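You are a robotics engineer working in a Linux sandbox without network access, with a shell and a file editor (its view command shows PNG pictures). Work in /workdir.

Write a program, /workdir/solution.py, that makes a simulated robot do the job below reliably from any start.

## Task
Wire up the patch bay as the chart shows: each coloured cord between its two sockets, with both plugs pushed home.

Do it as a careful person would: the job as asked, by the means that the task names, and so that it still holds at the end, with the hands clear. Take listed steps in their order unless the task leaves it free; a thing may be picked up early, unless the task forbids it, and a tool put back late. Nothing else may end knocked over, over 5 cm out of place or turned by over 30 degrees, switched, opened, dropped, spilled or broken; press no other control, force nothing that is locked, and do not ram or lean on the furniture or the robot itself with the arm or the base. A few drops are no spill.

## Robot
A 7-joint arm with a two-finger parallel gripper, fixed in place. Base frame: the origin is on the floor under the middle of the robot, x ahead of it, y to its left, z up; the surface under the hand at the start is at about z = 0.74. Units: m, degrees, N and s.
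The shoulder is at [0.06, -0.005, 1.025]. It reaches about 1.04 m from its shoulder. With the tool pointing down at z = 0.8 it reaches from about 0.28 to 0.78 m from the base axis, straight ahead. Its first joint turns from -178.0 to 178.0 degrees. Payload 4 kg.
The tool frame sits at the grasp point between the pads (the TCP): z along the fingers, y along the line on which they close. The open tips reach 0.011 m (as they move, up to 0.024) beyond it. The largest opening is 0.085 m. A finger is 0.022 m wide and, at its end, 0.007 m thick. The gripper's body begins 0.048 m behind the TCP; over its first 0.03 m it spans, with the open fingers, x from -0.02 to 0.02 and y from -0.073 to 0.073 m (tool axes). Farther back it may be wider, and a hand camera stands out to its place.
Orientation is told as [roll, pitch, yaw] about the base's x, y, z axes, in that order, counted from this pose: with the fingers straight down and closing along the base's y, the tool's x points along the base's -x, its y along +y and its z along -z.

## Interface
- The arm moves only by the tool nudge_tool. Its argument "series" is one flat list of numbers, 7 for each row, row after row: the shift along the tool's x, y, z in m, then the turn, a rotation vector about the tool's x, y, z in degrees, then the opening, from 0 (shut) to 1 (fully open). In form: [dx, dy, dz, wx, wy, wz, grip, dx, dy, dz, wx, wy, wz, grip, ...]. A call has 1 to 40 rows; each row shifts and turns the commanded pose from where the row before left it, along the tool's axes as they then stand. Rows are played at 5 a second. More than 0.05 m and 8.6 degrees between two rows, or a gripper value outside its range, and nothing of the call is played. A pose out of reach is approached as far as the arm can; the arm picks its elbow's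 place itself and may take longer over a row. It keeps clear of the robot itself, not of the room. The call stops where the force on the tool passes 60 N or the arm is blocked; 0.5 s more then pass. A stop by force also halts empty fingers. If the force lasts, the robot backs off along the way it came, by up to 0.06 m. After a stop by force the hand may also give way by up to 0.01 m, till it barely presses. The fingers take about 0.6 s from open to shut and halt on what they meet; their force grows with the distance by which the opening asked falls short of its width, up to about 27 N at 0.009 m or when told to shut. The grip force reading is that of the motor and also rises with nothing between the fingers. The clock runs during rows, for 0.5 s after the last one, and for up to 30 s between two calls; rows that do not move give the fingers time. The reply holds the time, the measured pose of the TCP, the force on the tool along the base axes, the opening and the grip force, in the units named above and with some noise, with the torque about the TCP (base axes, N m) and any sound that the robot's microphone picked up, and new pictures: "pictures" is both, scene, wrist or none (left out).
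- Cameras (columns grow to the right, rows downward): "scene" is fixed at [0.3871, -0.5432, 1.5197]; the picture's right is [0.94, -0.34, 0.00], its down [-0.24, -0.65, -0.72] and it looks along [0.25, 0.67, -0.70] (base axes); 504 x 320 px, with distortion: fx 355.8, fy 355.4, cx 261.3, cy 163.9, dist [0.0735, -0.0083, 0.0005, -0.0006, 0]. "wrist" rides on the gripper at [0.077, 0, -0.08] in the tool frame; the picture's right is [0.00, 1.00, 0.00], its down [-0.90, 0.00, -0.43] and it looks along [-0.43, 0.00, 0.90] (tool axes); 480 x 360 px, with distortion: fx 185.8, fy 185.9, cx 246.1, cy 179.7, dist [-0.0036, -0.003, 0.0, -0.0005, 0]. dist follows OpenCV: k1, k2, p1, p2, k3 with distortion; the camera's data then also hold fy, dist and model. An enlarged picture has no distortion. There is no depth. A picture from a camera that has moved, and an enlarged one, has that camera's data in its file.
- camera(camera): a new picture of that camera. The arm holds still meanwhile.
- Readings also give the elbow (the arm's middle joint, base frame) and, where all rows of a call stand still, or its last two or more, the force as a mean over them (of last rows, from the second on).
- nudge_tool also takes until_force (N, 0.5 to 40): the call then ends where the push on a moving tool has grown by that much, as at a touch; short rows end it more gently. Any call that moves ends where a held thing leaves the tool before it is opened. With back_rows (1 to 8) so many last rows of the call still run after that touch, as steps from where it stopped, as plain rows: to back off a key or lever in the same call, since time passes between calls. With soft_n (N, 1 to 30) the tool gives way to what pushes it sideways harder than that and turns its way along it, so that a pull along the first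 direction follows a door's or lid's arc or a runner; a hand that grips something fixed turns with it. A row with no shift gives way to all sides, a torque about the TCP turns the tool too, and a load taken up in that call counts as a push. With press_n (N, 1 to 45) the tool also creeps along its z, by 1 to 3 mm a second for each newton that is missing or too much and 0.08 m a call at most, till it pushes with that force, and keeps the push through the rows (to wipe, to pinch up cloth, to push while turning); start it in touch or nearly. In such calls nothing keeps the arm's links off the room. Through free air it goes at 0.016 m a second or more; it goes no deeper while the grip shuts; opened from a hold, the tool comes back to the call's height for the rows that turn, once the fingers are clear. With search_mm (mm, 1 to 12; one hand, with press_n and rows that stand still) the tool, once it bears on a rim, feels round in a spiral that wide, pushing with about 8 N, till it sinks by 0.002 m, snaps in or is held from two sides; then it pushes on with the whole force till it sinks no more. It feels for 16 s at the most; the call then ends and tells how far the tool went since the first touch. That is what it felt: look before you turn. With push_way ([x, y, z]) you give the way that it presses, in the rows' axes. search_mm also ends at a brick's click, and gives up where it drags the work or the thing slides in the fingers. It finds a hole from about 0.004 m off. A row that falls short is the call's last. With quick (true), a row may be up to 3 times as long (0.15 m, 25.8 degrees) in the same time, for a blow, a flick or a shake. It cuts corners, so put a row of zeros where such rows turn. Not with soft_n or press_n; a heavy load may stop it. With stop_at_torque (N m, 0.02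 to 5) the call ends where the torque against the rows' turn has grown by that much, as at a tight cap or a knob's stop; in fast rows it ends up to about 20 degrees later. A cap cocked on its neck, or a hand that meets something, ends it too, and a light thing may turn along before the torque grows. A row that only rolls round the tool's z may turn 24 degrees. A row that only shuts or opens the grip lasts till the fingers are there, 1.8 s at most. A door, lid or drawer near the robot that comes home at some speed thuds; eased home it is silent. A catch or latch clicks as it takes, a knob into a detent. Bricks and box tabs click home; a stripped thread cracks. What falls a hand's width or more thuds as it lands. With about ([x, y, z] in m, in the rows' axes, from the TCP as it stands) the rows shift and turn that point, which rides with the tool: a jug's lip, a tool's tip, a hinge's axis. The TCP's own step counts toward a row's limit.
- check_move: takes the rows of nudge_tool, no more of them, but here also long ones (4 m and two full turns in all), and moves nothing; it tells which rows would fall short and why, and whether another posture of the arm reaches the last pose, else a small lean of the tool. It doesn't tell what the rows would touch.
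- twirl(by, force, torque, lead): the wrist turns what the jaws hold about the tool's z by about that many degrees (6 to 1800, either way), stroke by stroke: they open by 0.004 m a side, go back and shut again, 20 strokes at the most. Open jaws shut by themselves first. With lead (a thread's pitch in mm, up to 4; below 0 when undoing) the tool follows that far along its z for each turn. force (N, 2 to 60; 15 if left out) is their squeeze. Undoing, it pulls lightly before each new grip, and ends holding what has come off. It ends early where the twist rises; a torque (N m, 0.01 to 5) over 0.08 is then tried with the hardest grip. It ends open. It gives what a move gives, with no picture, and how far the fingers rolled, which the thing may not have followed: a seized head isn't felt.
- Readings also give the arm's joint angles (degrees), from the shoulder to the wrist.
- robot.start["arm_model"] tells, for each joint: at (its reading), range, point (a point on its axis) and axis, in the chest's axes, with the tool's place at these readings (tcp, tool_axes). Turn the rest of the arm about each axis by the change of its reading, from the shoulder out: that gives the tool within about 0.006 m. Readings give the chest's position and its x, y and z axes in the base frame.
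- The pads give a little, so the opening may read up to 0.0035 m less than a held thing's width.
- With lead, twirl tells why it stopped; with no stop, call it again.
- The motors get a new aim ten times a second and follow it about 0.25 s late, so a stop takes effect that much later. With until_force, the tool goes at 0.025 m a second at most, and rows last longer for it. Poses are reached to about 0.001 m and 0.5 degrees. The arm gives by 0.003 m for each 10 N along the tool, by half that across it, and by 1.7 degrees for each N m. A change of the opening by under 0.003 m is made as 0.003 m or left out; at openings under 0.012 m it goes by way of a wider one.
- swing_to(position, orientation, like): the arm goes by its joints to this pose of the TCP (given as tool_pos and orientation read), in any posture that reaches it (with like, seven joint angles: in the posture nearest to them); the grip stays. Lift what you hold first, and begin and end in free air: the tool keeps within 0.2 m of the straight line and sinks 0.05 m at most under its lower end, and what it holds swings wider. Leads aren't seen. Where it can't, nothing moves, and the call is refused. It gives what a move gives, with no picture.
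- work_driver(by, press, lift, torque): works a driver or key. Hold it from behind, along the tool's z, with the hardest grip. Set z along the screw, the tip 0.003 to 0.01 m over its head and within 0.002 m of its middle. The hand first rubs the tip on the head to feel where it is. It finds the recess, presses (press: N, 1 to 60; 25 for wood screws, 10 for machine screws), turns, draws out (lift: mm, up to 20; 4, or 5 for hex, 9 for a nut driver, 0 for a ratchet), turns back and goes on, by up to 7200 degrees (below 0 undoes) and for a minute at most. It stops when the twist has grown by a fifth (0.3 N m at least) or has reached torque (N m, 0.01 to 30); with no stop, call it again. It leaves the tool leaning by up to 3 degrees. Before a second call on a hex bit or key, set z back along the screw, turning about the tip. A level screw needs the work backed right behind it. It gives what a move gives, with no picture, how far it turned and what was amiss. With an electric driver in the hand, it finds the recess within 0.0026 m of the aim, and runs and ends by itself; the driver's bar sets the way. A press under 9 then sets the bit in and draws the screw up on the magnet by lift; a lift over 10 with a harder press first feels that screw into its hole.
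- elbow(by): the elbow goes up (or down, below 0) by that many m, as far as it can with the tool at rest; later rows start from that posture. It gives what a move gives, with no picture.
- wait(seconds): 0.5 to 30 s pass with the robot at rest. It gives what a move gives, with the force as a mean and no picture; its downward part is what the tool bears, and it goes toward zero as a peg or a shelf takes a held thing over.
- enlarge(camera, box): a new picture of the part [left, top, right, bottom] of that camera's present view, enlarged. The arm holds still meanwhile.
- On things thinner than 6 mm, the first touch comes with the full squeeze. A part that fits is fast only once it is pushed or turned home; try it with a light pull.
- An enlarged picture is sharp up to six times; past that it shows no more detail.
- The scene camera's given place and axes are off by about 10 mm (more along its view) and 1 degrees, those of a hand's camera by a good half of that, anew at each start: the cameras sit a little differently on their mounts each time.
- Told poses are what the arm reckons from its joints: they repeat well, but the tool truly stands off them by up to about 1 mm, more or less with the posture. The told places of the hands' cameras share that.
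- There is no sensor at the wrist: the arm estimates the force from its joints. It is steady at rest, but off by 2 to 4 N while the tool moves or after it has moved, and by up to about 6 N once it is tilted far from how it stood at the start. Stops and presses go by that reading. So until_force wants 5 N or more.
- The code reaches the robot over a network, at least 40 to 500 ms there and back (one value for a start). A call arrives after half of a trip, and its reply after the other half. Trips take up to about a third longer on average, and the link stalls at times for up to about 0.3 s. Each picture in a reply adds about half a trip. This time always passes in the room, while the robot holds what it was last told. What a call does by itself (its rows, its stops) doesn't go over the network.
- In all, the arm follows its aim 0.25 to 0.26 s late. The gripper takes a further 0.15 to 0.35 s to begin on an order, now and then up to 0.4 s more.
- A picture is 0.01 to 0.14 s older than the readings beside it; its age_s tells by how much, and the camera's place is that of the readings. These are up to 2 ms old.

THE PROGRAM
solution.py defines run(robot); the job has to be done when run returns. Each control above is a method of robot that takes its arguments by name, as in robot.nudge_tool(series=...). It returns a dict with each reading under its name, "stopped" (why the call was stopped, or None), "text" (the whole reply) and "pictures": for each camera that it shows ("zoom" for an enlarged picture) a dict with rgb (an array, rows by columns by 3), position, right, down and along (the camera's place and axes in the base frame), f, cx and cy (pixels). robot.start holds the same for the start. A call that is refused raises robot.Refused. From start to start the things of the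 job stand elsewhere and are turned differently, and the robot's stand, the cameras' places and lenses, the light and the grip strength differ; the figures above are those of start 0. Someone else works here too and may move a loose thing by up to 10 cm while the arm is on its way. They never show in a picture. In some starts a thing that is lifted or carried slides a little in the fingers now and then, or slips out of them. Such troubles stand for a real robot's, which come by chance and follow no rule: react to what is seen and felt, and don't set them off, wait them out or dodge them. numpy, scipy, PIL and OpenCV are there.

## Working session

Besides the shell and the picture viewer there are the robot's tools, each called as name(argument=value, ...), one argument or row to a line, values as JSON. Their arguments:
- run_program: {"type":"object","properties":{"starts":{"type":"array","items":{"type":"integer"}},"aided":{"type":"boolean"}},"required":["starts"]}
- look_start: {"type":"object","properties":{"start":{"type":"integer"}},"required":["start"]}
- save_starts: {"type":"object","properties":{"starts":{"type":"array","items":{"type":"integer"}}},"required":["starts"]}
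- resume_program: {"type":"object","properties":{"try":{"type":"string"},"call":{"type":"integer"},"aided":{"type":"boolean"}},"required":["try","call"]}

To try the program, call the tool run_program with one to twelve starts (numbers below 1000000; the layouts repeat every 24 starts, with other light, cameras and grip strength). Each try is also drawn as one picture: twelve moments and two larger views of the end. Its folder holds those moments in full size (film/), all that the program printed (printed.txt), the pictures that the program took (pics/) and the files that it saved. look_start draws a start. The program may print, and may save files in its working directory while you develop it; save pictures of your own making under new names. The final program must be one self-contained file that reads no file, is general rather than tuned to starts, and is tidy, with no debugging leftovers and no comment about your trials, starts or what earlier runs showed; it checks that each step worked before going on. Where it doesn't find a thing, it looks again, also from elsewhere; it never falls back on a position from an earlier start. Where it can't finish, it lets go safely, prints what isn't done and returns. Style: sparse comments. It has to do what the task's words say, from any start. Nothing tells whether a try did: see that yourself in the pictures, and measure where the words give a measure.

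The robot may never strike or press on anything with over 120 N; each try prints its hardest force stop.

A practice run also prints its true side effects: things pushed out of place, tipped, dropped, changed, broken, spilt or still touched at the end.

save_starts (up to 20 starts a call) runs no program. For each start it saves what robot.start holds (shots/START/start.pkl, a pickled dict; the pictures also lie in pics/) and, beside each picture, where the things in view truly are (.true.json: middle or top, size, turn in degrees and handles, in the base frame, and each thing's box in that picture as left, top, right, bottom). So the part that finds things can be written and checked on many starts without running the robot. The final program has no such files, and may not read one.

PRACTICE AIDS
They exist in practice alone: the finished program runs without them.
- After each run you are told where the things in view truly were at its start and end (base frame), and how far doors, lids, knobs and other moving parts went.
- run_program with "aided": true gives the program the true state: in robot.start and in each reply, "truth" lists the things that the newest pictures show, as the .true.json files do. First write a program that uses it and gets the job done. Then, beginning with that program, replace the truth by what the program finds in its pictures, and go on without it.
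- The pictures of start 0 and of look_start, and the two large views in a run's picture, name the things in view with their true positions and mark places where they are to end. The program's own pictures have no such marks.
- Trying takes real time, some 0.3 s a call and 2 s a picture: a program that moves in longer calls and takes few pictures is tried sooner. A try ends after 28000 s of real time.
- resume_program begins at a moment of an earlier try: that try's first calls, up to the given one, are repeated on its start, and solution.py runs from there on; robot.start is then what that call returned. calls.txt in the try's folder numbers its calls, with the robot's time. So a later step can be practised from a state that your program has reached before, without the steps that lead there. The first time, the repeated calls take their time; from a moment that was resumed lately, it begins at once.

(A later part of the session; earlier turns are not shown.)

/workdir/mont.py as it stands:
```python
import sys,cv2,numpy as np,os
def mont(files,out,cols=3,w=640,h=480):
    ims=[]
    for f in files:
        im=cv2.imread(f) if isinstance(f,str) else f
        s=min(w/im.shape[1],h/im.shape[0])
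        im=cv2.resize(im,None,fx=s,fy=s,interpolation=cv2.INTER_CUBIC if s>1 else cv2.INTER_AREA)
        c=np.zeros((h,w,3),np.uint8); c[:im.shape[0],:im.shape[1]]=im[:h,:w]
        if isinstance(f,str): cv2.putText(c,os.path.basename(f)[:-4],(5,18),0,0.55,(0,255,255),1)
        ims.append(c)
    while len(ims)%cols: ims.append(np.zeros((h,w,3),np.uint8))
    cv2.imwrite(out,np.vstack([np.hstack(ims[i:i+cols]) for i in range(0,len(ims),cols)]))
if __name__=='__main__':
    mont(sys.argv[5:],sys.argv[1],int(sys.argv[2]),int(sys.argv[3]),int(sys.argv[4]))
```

```bash
cd /workdir; sed -n 1130,1773p solution.py
```

```text
    def to_lane(self, place, side, held, p, R):
        """Paths that lift a whole cord and lay it out in front of a socket, its second end to one side."""
        column, now = self.bay.local(self.bay.socket(place))[1], held.in_room(p, R)
        start = self.bay.local(now.centre)
        edge = self.bay.at(min(start[0], -0.15), start[1], 0.29)
        paths = []
        for trail, out, backs, price in ((side, FIRST_END, (0.035, 0), 0), (-side, SECOND_END, (0.01, 0.02), 0.3)):
            y = column - trail * out
            end, yaws, height = self.laid(held, p, R, self.bay.yaw - 90 * trail)
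            top = self.lane(y + trail * 0.33, 0.42, backs[0])
            for yaw in filter(lambda yaw: abs(yaw) < 275, yaws):
                path = [holding(held, now.centre + 0.17 * UP + 0.2 * flat(edge - now.centre), R)]
                path += [holding(held, edge + (top - edge) * k / 5, blend(R, end, yaw, k / 5)) for k in range(6)]
                path = [holding(held, now.centre + 0.05 * UP, R)] + [self.arm.comfortable(*pose) for pose in path]
                descent = (0.27, 0.35), (0.16, 0.25), (0.07, 0.13), (0.02, 0.05), (0, height + 0.01), (0, height)
                path += [holding(held, self.lane(y + trail * rest, z, np.interp(z, (0.05, 0.25), backs[::-1])), end)
                         for rest, z in descent]
                paths.append((price + abs(yaw) / 250, path))
        return self.shortlist(paths)

    def beside(self, twin, wanted, held, p, R):
        """Paths that lay the free plug of a half-wired cord where it is easy to take."""
        y, now = self.bay.local(self.bay.socket(twin))[1], held.in_room(p, R)
        start = self.bay.local(now.centre)
        balls, paths = self.obstacles(), []
        for side, (slant, out, back) in product((-1, 1), ((0, 0.15, 0.01), (15, 0.15, 0.01), (20, 0.19, -0.02))):
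            way = side * (90 - slant)
            end, yaws, height = self.laid(held, p, R, way + self.bay.yaw)
            goal = self.lane(y + side * (out - 0.05 * twin[0]), height, back)
            price = slant / 40 + (side != wanted) + 1.5 * sum(norm(flat(goal - old)) < 0.02 for old in self.laid_at)
            rise = 0.05 if start[0] < -0.09 else 0.17
            first = self.tethered(np.array([*now.centre[:2], max(now.centre[2], self.bay.table + rise)]), twin)
            last = goal - 0.02 * heading(way) + 0.04 * UP
            for yaw in yaws:
                path = [holding(held, first + (last - first) * [k / 5, k / 5, (k / 5) ** 3], blend(R, end, yaw, k / 5))
                        for k in range(6)] + [holding(held, goal + 0.01 * UP, end), holding(held, goal, end)]
                if abs(yaw) < 230 and all(self.clearance(*pose, 0.015, balls, self.bay.table) > 0 for pose in path[1:]):
                    paths.append((price + abs(yaw) / 200 + 2 * norm(goal - first), path))
        return self.shortlist(paths)

    def sideways(self, p, R, way):
        """A pose to one side, fingers first, that draws the hand out of a loop of cord."""
        balls = self.obstacles()
        for reach, tilt in product((0.16, 0.12, 0.08), (30, 15, 0)):
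            goal = p + reach * way, turn(np.cross(way, UP), tilt) @ R
            clear = self.clearance(*goal, RELEASE, balls, self.bay.table) > 0
            if clear and self.arm.follow(self.hand.q, [(p, R), goal])[1] > 0:
                return goal
        return p + 0.04 * way, R

    def stations(self, target, facing):
        """Pairs of poses from which the hand camera sees a target, the plainest first."""
        outward = unit(flat(target - self.arm.shoulder))
        options = []
        for lean, swerve, back in product((0, 18, 34), range(-135, 181, 45), (0.03, 0.09)):
            R = turn(np.cross(outward, UP), lean) @ turn(UP, facing + swerve - 180) @ DOWN
            p = eye_pose(target, 0.36, R, 16)
            p = p + R[:, 2] * min(0, (HIGH - p[2]) / R[2, 2])
            base = unit(flat(R[:, 1]))
            p = p - back * base * (base @ outward)
            poses = [(p + side * 0.1 * base, R) for side in (1, -1)]
            poses.sort(key=lambda pose: norm(pose[0] - self.hand.p))
            options.append((lean / 25 + abs(swerve) / 150 + 4 * back, poses))
        return self.shortlist(options)

# ---------------------------------------------------------------- the job

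STEEP = {60: 0.0, 53: 0.4, 46: 0.9}
ANY_TILT = {0: 0.0, 20: 0.2, -20: 0.2, 40: 0.4, -40: 0.4, 55: 0.6, -55: 0.6}
SURE, ENTERED, STIR = 0.55, 0.0235, 0.0345


class Job:
    def __init__(self, robot):
        self.hand = Hand(robot)
        self.arm = self.hand.arm
        self.hints, self.touched, self.unsure, self.held = {}, set(), set(), None
        self.chart, self.pair, self.least_width = None, (), 0.0

    # ---- looking

    def place_hand(self, p, R):
        """Bring the empty hand to a pose high enough to be free."""
        free = np.array([0.42, np.clip(p[1], -0.1, 0.3), HIGH + 0.06])
        ways = list(self.arm.ways_from(self.hand.q, [(p, R)])) or list(self.arm.fresh_ways([(p, R)], free))
        return bool(ways) and self.hand.go(min(ways, key=lambda way: way.cost), rest=1)

    def find_bay(self):
        hand, level = self.hand, TABLE + BAY_HEIGHT
        for x, y in ((0.52, 0.13), (0.5, -0.02), (0.48, 0.28), (0.42, 0.1), (0.5, -0.2)):
            pose = np.array([x, y, level + 0.295]), from_rpy([0, 0, -20])
            if abs(hand.q[2]) > 0.7 or self.arm.room(hand.q) < 15:
                hand.swing(*pose, np.radians([0, 26, -27, 70, 11, 87, 135]))
            self.place_hand(*pose)
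            for view in (hand.view(), hand.zoom(np.array([x + 0.08, y, level]), 0.2)):
                discs = bright_discs(view, level)
                bay = match_grid(view.on_level(discs, level), 11) if len(discs) else None
                if bay and self.measure_bay(bay):
                    return
        raise Trouble('the patch bay was not found')

    def measure_bay(self, bay):
        hand, views = self.hand, []
        for rpy, distance in (([0, 0, -15], 0.21), ([0, 5, -60], 0.23), ([-15, -8, -95], 0.24), ([18, -5, -50], 0.22),
                              ([-18, -10, -15], 0.2), ([0, -25, -20], 0.19)):
            R = from_rpy(rpy)
            hand.move([self.arm.comfortable(eye_pose(bay.centre, distance, R, 10), R)], rest=1)
            views.append(hand.view())
        for yaw, distance in ((-90, 0.4), (0, 0.42), (90, 0.38), (90, 0.23)):
            R = from_rpy([0, -5, yaw])
            self.place_hand(*self.arm.comfortable(eye_pose(bay.centre, distance, R, 10), R))
            views.append(hand.zoom(bay.centre, 0.19))
        mount, bay, good, miss = calibrate(views, bay)
        if good < 6 or miss > 0.5:
            return False
        hand.mount, self.bay, self.planner, self.panel = mount, bay, Planner(hand, bay), Panel(views[:6], bay)
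        table = np.array([bay.at(x, y, -BAY_HEIGHT)
                          for x in np.arange(-0.2, -0.09, 0.01) for y in np.arange(-0.15, 0.15, 0.01)])
        pixels = [view.sample(view.rgb.astype(float), uv[view.shows(uv)])
                  for view in views[:2] for uv in [view.project(table)]]
        self.grey = np.median(np.concatenate(pixels), 0)
        return True

    def track_bay(self, slack):
        """Check in a new picture that the bay has stayed in its place; tells whether it was seen."""
        score, bay = self.panel.find(self.hand.view(), self.bay)
        moved = np.linalg.norm(bay.discs() - self.bay.discs(), axis=1).max()
        if score > 0.35 and moved > slack:
            self.bay = self.planner.bay = bay
        return score > 0.35

    def read_chart(self):
        """Read the chart until two pictures agree; they also tell where it stands."""
        hand, readings = self.hand, []
        target = self.bay.at(0.32, 0, 0.12)
        for y, pitch in ((0.05, -58), (-0.08, -58), (0.12, -64), (-0.02, -52), (-0.15, -62), (0.18, -56), (0.0, -66)):
            R = from_rpy([0, pitch, -12])
            self.place_hand(self.bay.at(-0.02, y, 0.25), R)
            view = hand.zoom(target, 0.22)
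            dots = chart_dots(view, self.grey, target)
            reading = read_dots(view, dots)
            if reading is None or len(set(reading[0][:8])) < 8:
                continue
            names, rays = reading
            for other, origin, other_rays in readings:
                if other == names:
                    points = np.array([crossing(view.origin, u, origin, v)[0] for u, v in zip(rays, other_rays)])
                    along = unit(points[0] + points[8] - points[7] - points[15])
                    normal = unit(np.cross(points[8:].mean(0) - points[:8].mean(0), along))
                    self.planner.chart = points.mean(0), np.column_stack([-along, np.cross(along, normal), normal])
                    return {name: ((0, names.index(name)), (1, column)) for column, name in enumerate(names[8:])}
            readings.append((names, view.origin, rays))
        raise Trouble('the chart could not be read')

    def stand_over(self, target, facing):
        """Go to the first of two places to look from; returns the second."""
        options = [(cost + way.cost, way) for cost, poses in self.planner.stations(target, facing)[:5]
                   for way in self.planner.ways(poses)[:1]]
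        if not options:
            return None
        way = min(options, key=lambda option: option[0])[1]
        self.hand.go(way._replace(poses=way.poses[:-1]), rest=1)
        return way.poses[-1]

    def plugs_in(self, views, colour, near):
        seated = [self.planner.plug_in(place).centre for place, own in self.planner.seated.items() if own == colour]
        eye = views[0].origin

        def allowed(point):
            x, y, z = self.bay.local(point)
            around = -0.36 < x < 0.33 and abs(y) < 0.6 and (z < -0.01 or abs(x) < 0.18 and abs(y) < 0.28)
            tethered = not seated or min(norm(point - other) for other in seated) < 0.33
            return around and tethered and not self.planner.behind_chart(point) and \
                all(norm(np.cross(other - eye, unit(point - eye))) > 0.016 for other in seated)

        return find_plugs([Sight(view, self.grey, colour, near) for view in views], self.bay, allowed)

    def survey(self):
        best = {}
        for side in (-1, 1):
            target = self.bay.at(0.06, side * 0.27, -0.03)
            self.stand_over(target, 225)
            view = self.hand.zoom(target, 0.17)
            for colour in COLOURS:
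                found = [plug for plug in self.plugs_in([view], colour, target) if not self.bay.covers(plug.centre)]
                score = sum(plug.score for plug in found[:2])
                if score > best.get(colour, 0):
                    best[colour], self.hints[colour] = score, np.mean([plug.centre for plug in found[:2]], 0)

    def examine(self, colour, target, facing, wide):
        """Loose plugs of a colour near a target, from two pictures; a wide look first finds them."""
        hand = self.hand
        second = self.stand_over(target, facing)
        if second is None:
            return []
        if wide:
            found = self.plugs_in([hand.zoom(target, 0.22)], colour, target)
            if not found or found[0].score < 0.35:
                return []
            if norm(flat(found[0].centre - target)) > 0.13:
                return self.examine(colour, found[0].centre, facing, False)
            target = found[0].centre
        first = hand.zoom(target, 0.085)
        hand.move([second], rest=1)
        self.pair = first, hand.zoom(target, 0.085)
        found = self.plugs_in(self.pair, colour, target)
        return [plug for plug in found[:2] if plug.score > SURE]

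    def locate(self, colour, facing, wide):
        spots = [self.bay.at(x, y, -0.035) for x, y in
                 ((-0.16, 0), (-0.16, -0.28), (-0.16, 0.28), (0.05, 0.28), (0.05, -0.28), (0, 0), (0.15, 0))]
        hint = self.hints.get(colour, spots[0])
        looks = [(hint, facing, wide), (hint, facing + 70, True)]
        looks += [(spot, facing, True) for spot in sorted(spots, key=lambda spot: norm(spot - hint))]
        for target, way, wide in looks:
            found = self.examine(colour, target, way, wide)
            if found:
                self.hints[colour] = found[0].centre
                return found
        raise Trouble('no loose %s plug was found' % colour)

    def neighbours(self, colour, near):
        """Loose plugs of other colours in the last two pictures."""
        return [plug for other in self.undone() if other != colour
                for plug in self.plugs_in(self.pair, other, near)[:2] if plug.score > SURE]

    def inspect(self, places, half, yaws):
        """Look at wired sockets from several sides: how well each plug shows, and how proud it stands."""
        planner, views = self.planner, []
        for yaw in yaws:
            target = np.mean([planner.plug_in(place).centre for place in places], 0)
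            R = from_rpy([0, -18, self.bay.yaw + yaw])
            self.place_hand(*self.arm.comfortable(eye_pose(target, 0.38, R, 14), R))
            self.track_bay(0.004)
            views.append(self.hand.zoom(target, half))
        sights = {colour: [Sight(view, self.grey, colour, target) for view in views]
                  for colour in {planner.seated[place] for place in places}}
        seen = {place: standing(sights[planner.seated[place]], planner.plug_in(place)) for place in places}
        return seen

    def measure(self):
        """See how the plug sits between the pads; False, and no change, if the picture doesn't show it."""
        hand = self.hand
        guess = self.held.in_room(hand.p, hand.R)
        seen = fit_held(hand.zoom(guess.at(0.012), 0.045), guess, hand.R[:, 1]).in_tool(hand.p, hand.R)
        if seen.score > 0.37:
            self.held = Plug(seen.centre * [1, 0, 1], seen.axis * [1, 0, 1])
        return seen.score > 0.37

    # ---- handling

    def withdraw(self):
        """Lift the empty hand clear; a cord that has caught on it is shed sideways."""
        hand, caught = self.hand, None
        for attempt in range(7):
            p, R = hand.aim
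            path = [(p + 0.06 * UP, R)] if p[2] < CLEAR - 0.08 else []
            path.append(self.arm.comfortable(np.array([*p[:2], CLEAR]), R))
            if p[2] > CLEAR - 0.005 or hand.feel(path):
                return hand.sync()
            p, R = caught = caught or (hand.p - 0.015 * UP, hand.R)
            across = unit(flat(R[:, 1])) * -np.sign(R[0, 1])
            way = (across, -across, -unit(flat(R[:, 0])))[attempt % 3]
            hand.feel([caught, self.planner.sideways(p, R, turn(UP, 35 * (attempt // 3)) @ way)], 7 + attempt // 3 * 3)
        raise Trouble('a cord is caught on the hand')

    def lower(self, above, p, R):
        return self.hand.feel([(above, R), (p, R)], 8, 0.025) or self.hand.p[2] - p[2] < 0.004

    def slide_off(self, p, R):
        """A finger has landed on a tray's rim: take the plug to one side of it, and tell how far."""
< truncated lines 272-313 >
...axis * [1, 0, 1])
        self.least_width = 1.5 * part.radius - 0.001

    def carry(self, colour, path, careful):
        hand = self.hand
        done = hand.feel(path, 10) if careful else hand.move(path, speed=0.17)
        self.hints[colour] = np.array([*self.held.in_room(hand.p, hand.R).centre[:2], self.bay.table + BARREL])
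        self.check_grip()
        if not done:
            raise Trouble('the way was blocked')

    def check_grip(self):
        if self.hand.width < self.least_width:
            self.held = None
            raise Trouble('the plug slipped out of the fingers')

    def route(self, sequels):
        path = self.planner.onward(self.hand.q, sequels(self.held, *self.hand.aim))[1]
        if path is None:
            raise Trouble('the arm cannot go on from this grasp')
        return path

    def let_go(self, opening):
        self.hand.grip(opening)
        self.held = None

    def lay(self, colour, sequels, careful):
        path = self.route(sequels)
        self.carry(colour, path[:-5], careful)
        self.carry(colour, path[-5:-1], False)
        self.hand.move(path[-1:], speed=0.025, until_force=7)
        self.planner.laid_at.append(self.held.in_room(self.hand.p, self.hand.R).centre)
        self.let_go(0.028)
        self.withdraw()

    def aim_at(self, place, closing):
        """The hand's pose that has the plug home in a socket, as it now sits in the fingers."""
        self.measure()
        self.hand.sync()
        home, R = holding(self.held, self.planner.plug_in(place).centre, upright(self.held, closing))
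        if self.planner.room_over(home, R, self.planner.obstacles(without=place)) < -0.002:
            raise Trouble('the plug sits badly in the fingers')
        return home, R

    def insert(self, colour, place, sequels, careful):
        hand = self.hand
        path = self.route(sequels)
        top, closing = path[-3][0][2], bearing(path[-1][1][:, 1])
        self.carry(colour, path[:-2], careful)
        for tries_left in (2, 1, 0):
            self.track_bay(0.003)
            home, R = self.aim_at(place, closing)
            self.carry(colour, [(np.array([*home[:2], top]), R), (home + HOVER * UP, R)], True)
            home, R = self.aim_at(place, closing)
            if place[0] == 0 and self.planner.seated and not self.stir(home, R):
                home, R = self.aim_at(place, closing)
            entered = self.enter(home, R)
            self.check_grip()
            if entered and self.seat(colour, place, (home, R), tries_left):
                return
            self.carry(colour, [(np.array([*hand.p[:2], top]), R)], True)
        raise Trouble('the plug did not enter its socket')

    def stir(self, home, R):
        """Circle the plug's tip round the socket, so that cords slip out from under its collar."""
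        level = home + STIR * UP
        ring = [(level + 0.012 * heading(way), R) for way in range(0, 406, 45)]
        return self.hand.feel([(level, R), *ring, (level, R)], 8, 0.05)

    def enter(self, home, R):
        """Bring the plug's tip into the socket, feeling round for it if it lands on the rim."""
        hand = self.hand
        hand.heard = ''
        hand.move([(home + STIR * UP, R)])
        for force in (7, 12):
            if hand.p[2] - home[2] > 0.033:
                hand.move([(home + 0.014 * UP, R)], speed=0.02, until_force=force)
        if hand.p[2] - home[2] < ENTERED:
            return True
        touch = hand.p
        hand.press_down(20, 20, 0, search_mm=5)
        if 'snap' in hand.heard or hand.p[2] - home[2] < ENTERED and norm(flat(hand.p - touch)) < 0.006:
            return True
        hand.press_down(3, 5, 0)
        return False

    def push(self, floor):
        """Press ever harder till the plug snaps in or the hand is down, then ease off; tells the force used."""
        hand, used = self.hand, 0
        for force in (25, 25, 35, 45):
            if 'snap' not in hand.heard and hand.p[2] > floor:
                hand.press_down(force, 9)
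                used = force
        hand.press_down(5, 6)
        return used

    def seat(self, colour, place, pose, tries_left):
        """Push the held plug home and leave it; False if it stays in the hand for another try."""
        hand, held, level = self.hand, self.held, self.planner.plug_in(place).centre[2]
        force = self.push(pose[0][2] - 0.004)
        if 'snap' not in hand.heard:
            self.measure()
        proud = self.held.in_room(hand.p, hand.R).centre[2] - level
        if 'snap' not in hand.heard and proud > ENTERED:
            return False
        self.let_go(RELEASE)
        self.planner.seated[place] = colour
        home = 'snap' in hand.heard and force <= 25 and -0.003 < proud < 0.001
        if not home and self.stays_proud(place, bearing(pose[1][:, 1])) and tries_left and self.unplug(*pose):
            self.held = held
            self.unsure.discard(place)
            del self.planner.seated[place]
            return False
        self.back_off()
        if place not in self.planner.seated:
            raise Trouble('the plug is not in its socket')
        return True

    def stays_proud(self, place, closing):
        """Press the plug between the open fingers till it is felt to be home or missing; True if nothing helps."""
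        hand = self.hand
        self.unsure.add(place)
        for attempt, twist in enumerate((0, 0, 60, 0)):
            poses = self.planner.shoulders(place, [closing + twist * share for share in (1, -1, 0.5, -0.5, 0)])
            poses = ((p, R) for p, R in poses if self.arm.follow(hand.q, [(p + 0.02 * UP, R), (p, R)])[1] > 2)
            p, R = next(poses, (None, None))
            if p is None or not hand.feel([(p + 0.02 * UP, R)], 10):
                return False
            if attempt:
                self.comb(p, R)
            rise, width = self.press_shoulder(p, R)
            if rise < -0.006 and width < 0.011:
                del self.planner.seated[place]
            if place not in self.planner.seated or -0.003 < rise < 0.0003 and width < 0.0125:
                self.unsure.discard(place)
                return False
        return True

    def press_shoulder(self, p, R):
        """Push a plug with the fingertips closed behind its barrel; tells their height over home and their gap."""
        hand = self.hand
        hand.rest()
        hand.move([(p + 0.02 * UP, R)])
        hand.grip(0.009)
        hand.heard = ''
        hand.move([(p - 0.008 * UP, R)], speed=0.02, until_force=7)
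        self.push(p[2] - 0.0005)
        felt = hand.p[2] - p[2], hand.width
        hand.grip(RELEASE)
        hand.rest()
        return felt

    def unplug(self, p, R):
        """Draw a plug out again, so that a cord that is wound round it slips off."""
        hand, grasp, out = self.hand, (p + 0.003 * UP, R), (p + HOVER * UP, R)
        if hand.feel([(p + 0.02 * UP, R)], 10):
            hand.rest()
            hand.feel([grasp], 10)
        if not hand.near(*grasp):
            return False
        before = hand.force
        hand.grip(0)
        if abs(hand.width - 2 * BARREL) < 0.003:
            hand.move([out], speed=0.025, until_force=25)
            hand.rest()
            if hand.near(*out) and norm(hand.force - before) < 7 and hand.width > self.least_width:
                return True
            hand.move([grasp], speed=0.025, until_force=25)
        hand.grip(RELEASE)
        return False

    def comb(self, p, R):
        """Free a cord from under a plug's collar: ease the plug up, and slide the fingertips past it."""
        hand = self.hand
        hand.feel([(p - 0.014 * UP, R)], 8, 0.025)
        hand.grip(0)
        low = hand.p[2]
        for _ in range(11):
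            if hand.p[2] < low + 0.002 and abs(hand.width - 2 * BARREL) < 0.003:
                hand.shift(0.002 * UP)
        hand.grip(RELEASE)
        hand.rest()
        along = 0.022 * unit(flat(R[:, 0]))
        for start, end in ((p - along, p + along), (p + along, p - along)):
            hand.feel([(np.array([*start[:2], hand.p[2]]), R), (start - 0.036 * UP, R)], 6, 0.025)
            hand.shift(0.002 * UP)
            hand.feel([(np.array([*end[:2], hand.aim[0][2]]), R)], 7, 0.025)
        hand.feel([(np.array([*p[:2], hand.aim[0][2]]), R)], 7, 0.025)
        hand.feel([(p + 0.02 * UP, R)], 10)

    def back_off(self):
        hand = self.hand
        hand.feel([(hand.p - 0.045 * hand.R[:, 2], hand.R)])
        self.withdraw()

    def press_again(self, place):
        """Come down on a plug that stands proud, the fingers on either side of its cord."""
        hand, planner = self.hand, self.planner
        twins = [other for other in self.chart[planner.seated[place]] if other != place and other in planner.seated]
        cord = bearing(self.bay.socket(twins[0]) - self.bay.socket(place)) if twins else 180
        for p, R in planner.shoulders(place, [cord + way for way in (90, -90, 65, -65, 115, -115)]):
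            for way in planner.ways([self.arm.comfortable(np.array([*p[:2], HIGH]), R), (p, R)])[:1]:
                hand.opening = RELEASE
                if hand.go(way._replace(poses=way.poses[:-1])):
                    self.stays_proud(place, bearing(R[:, 1]))
                return self.back_off()

    def recover(self, colour, put_down):
        """After trouble: lay down what is held, and get the hand clear."""
        hand = self.hand
        if self.held and hand.width > self.least_width:
            try:
                hand.feel([(hand.p + 0.02 * UP, hand.R)])
                return self.lay(colour, put_down, True)
            except Trouble:
                hand.feel([(np.array([*hand.p[:2], self.bay.table + 0.02]), hand.R)])
        self.let_go(0.028)
        self.withdraw()

    # ---- the cords

    def plan(self, plugs, others, tilts, sequels, parts=(BY_BARREL,)):
        grasps = [grasp for plug, part in product(plugs, parts) for grasp in
                  self.planner.grasps(plug, [other for other in plugs + others if other is not plug], tilts, part)]
        plan = self.planner.choose(grasps, sequels)
        return plan

    def pick(self, colour, plan):
        self.take(colour, plan)
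        p, R = self.hand.aim
        self.carry(colour, [(p + 0.04 * UP, R)], True)
        self.planner.failed.pop()

    def wire(self, colour, places):
        """Lay a cord out in front of the bay, then plug in one end after the other."""
        planner, laid, troubles = self.planner, False, 0
        planner.laid_at = []
        side = 1 if places[1][1] < places[0][1] else -1
        for _ in range(16):
            todo = [place for place in places if place not in planner.seated]
            if not todo or troubles > 5:
                return
            place, twin = todo[0], next((other for other in places if other not in todo), None)
            column = self.bay.local(self.bay.socket(place))[1]
            to_socket = partial(planner.to_socket, place, twin, side)
            put_down = partial(planner.beside, twin, side) if twin else partial(planner.to_lane, place, side)
            try:
                fresh = colour not in self.touched
                plugs = self.locate(colour, 90 * side if twin else -90 * side, not (fresh or laid))
                others = self.neighbours(colour, plugs[0].centre) if troubles else []
                if not fresh:
                    self.track_bay(0.006)
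                plan = self.plan(plugs[:1], others, STEEP, to_socket) if twin or laid else None
                if plan and (laid or plan.cost < 5 - 1.5 * troubles):
                    laid = False
                    self.pick(colour, plan)
                    if not self.measure() and troubles < 3:
                        raise Trouble('the plug sits badly in the fingers')
                    self.insert(colour, place, to_socket, bool(twin))
                    self.hints[colour], troubles = planner.lane(column + side * SECOND_END, BARREL), 0
                    continue
                laid = False
                plugs = plugs[:1] if twin else plugs
                plan = self.plan(plugs, others, ANY_TILT, put_down)
                if plan is None or troubles > 1:
                    plan = self.plan(plugs, others, ANY_TILT, put_down, (BY_BARREL, *IN_A_CORNER))
                if plan is None:
                    raise Trouble('there is no clear grasp')
                self.pick(colour, plan)
                self.lay(colour, put_down, not fresh)
                laid = True
                if not twin:
                    self.hints[colour] = planner.lane(column - side * FIRST_END, BARREL)
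            except Trouble as trouble:
                print('%s cord: %s' % (colour, trouble))
                troubles += 1
                self.recover(colour, put_down)

    def is_loose(self, colour):
        try:
            return self.locate(colour, 90, True)[0].score > 0.65
        except Trouble:
            return False

    def review(self):
        """Check the wired plugs; those that have come out are forgotten, proud ones pushed again."""
        seated = self.planner.seated
        for place, (score, proud) in self.inspect(list(seated), 0.125, (-40, 0, 35)).items() if seated else []:
            tinted = bool(COLOURS[seated[place]])  # a white barrel shows too faintly to tell its height
            if score < 0.3 or tinted and proud > 0.005:
                score, proud = self.inspect([place], 0.05, (15, -20, -55, -85))[place]
            if score < 0.3 and self.is_loose(seated[place]):
                del seated[place]
                self.unsure.discard(place)
            elif tinted and score > 0.64 and proud > 0.005 or place in self.unsure:
                self.unsure.add(place)
                self.press_again(place)

    def give_up(self):
        """Set down what is held, and leave the hand open and as clear as it will come."""
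        hand = self.hand
        hand.sync()
        if self.held:
            hand.feel([(np.array([*hand.p[:2], self.bay.table + 0.02]), hand.R)])
        self.let_go(0.028)
        hand.feel([(np.array([*hand.p[:2], max(hand.p[2], CLEAR)]), hand.R)])

    def undone(self):
        return [colour for colour, places in self.chart.items()
                if any(place not in self.planner.seated or place in self.unsure for place in places)]

    def run(self):
        self.find_bay()
        self.chart = self.read_chart()
        self.survey()
        for _ in range(3):
            for colour in self.undone():
                self.wire(colour, self.chart[colour])
            self.review()
            if not self.undone():
                break


def run(robot):
    job = Job(robot)
    try:
        job.run()
    except (Trouble, robot.Refused) as trouble:
        print('Stopped:', trouble)
        job.give_up()
    undone = job.undone() if job.chart else ['all cords']
    print('Not done: ' + ', '.join(undone) if undone else 'All cords are wired.')
```

```bash
cd /workdir; ls runs | tail -20; cat runs/032_start25/printed.txt | cut -c1-200 | head -220; cat sheet.py
```

```text
030_start24
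030_start28
030_start32
030_start35
031_start84
031_start85
031_start86
031_start87
031_start88
031_start89
031_start90
031_start91
031_start92
031_start93
031_start94
031_start95
032_start25
032_start30
032_start37
032_start44
red cord: the plug sits badly in the fingers
blue cord: the plug is not in its socket
green cord: the plug is not in its socket
green cord: the plug has moved
yellow cord: the plug sits badly in the fingers
white cord: the plug is not in its socket
All cords are wired.
import sys,glob,pickle,cv2,re
from mont import mont
def load(run,pat='.',lo=0,hi=99999,cam=None):
    out=[]
    for f in sorted(glob.glob(f'runs/{run}/c[0-9]*.pkl')):
        if not lo<=int(f[-8:-4])<=hi: continue
        d=pickle.load(open(f,'rb'))
        if re.search(pat,d['tag']) and (cam is None or d['kw'].get('camera')==cam): out.append(d)
    return out
def tile(d):
    im=list(d['pictures'].values())[-1]['rgb'][:,:,::-1].copy()
    cv2.putText(im,'%d %s'%(d['n'],d['tag']),(5,16),0,0.5,(0,255,255),1); return im
if __name__=='__main__':
    runs,pat,cols=sys.argv[1].split(','),sys.argv[2],int(sys.argv[3])
    lo,hi=(int(sys.argv[4]),int(sys.argv[5])) if len(sys.argv)>5 else (0,99999)
    cam=sys.argv[6] if len(sys.argv)>6 else None
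    ims=[tile(d) for r in runs for d in load(r,pat,lo,hi,cam)]
    w=min(640,1900//cols); h=int(w*max(i.shape[0]/i.shape[1] for i in ims)); mont(ims,'v/a.png',cols,w,h); print(len(ims))
```

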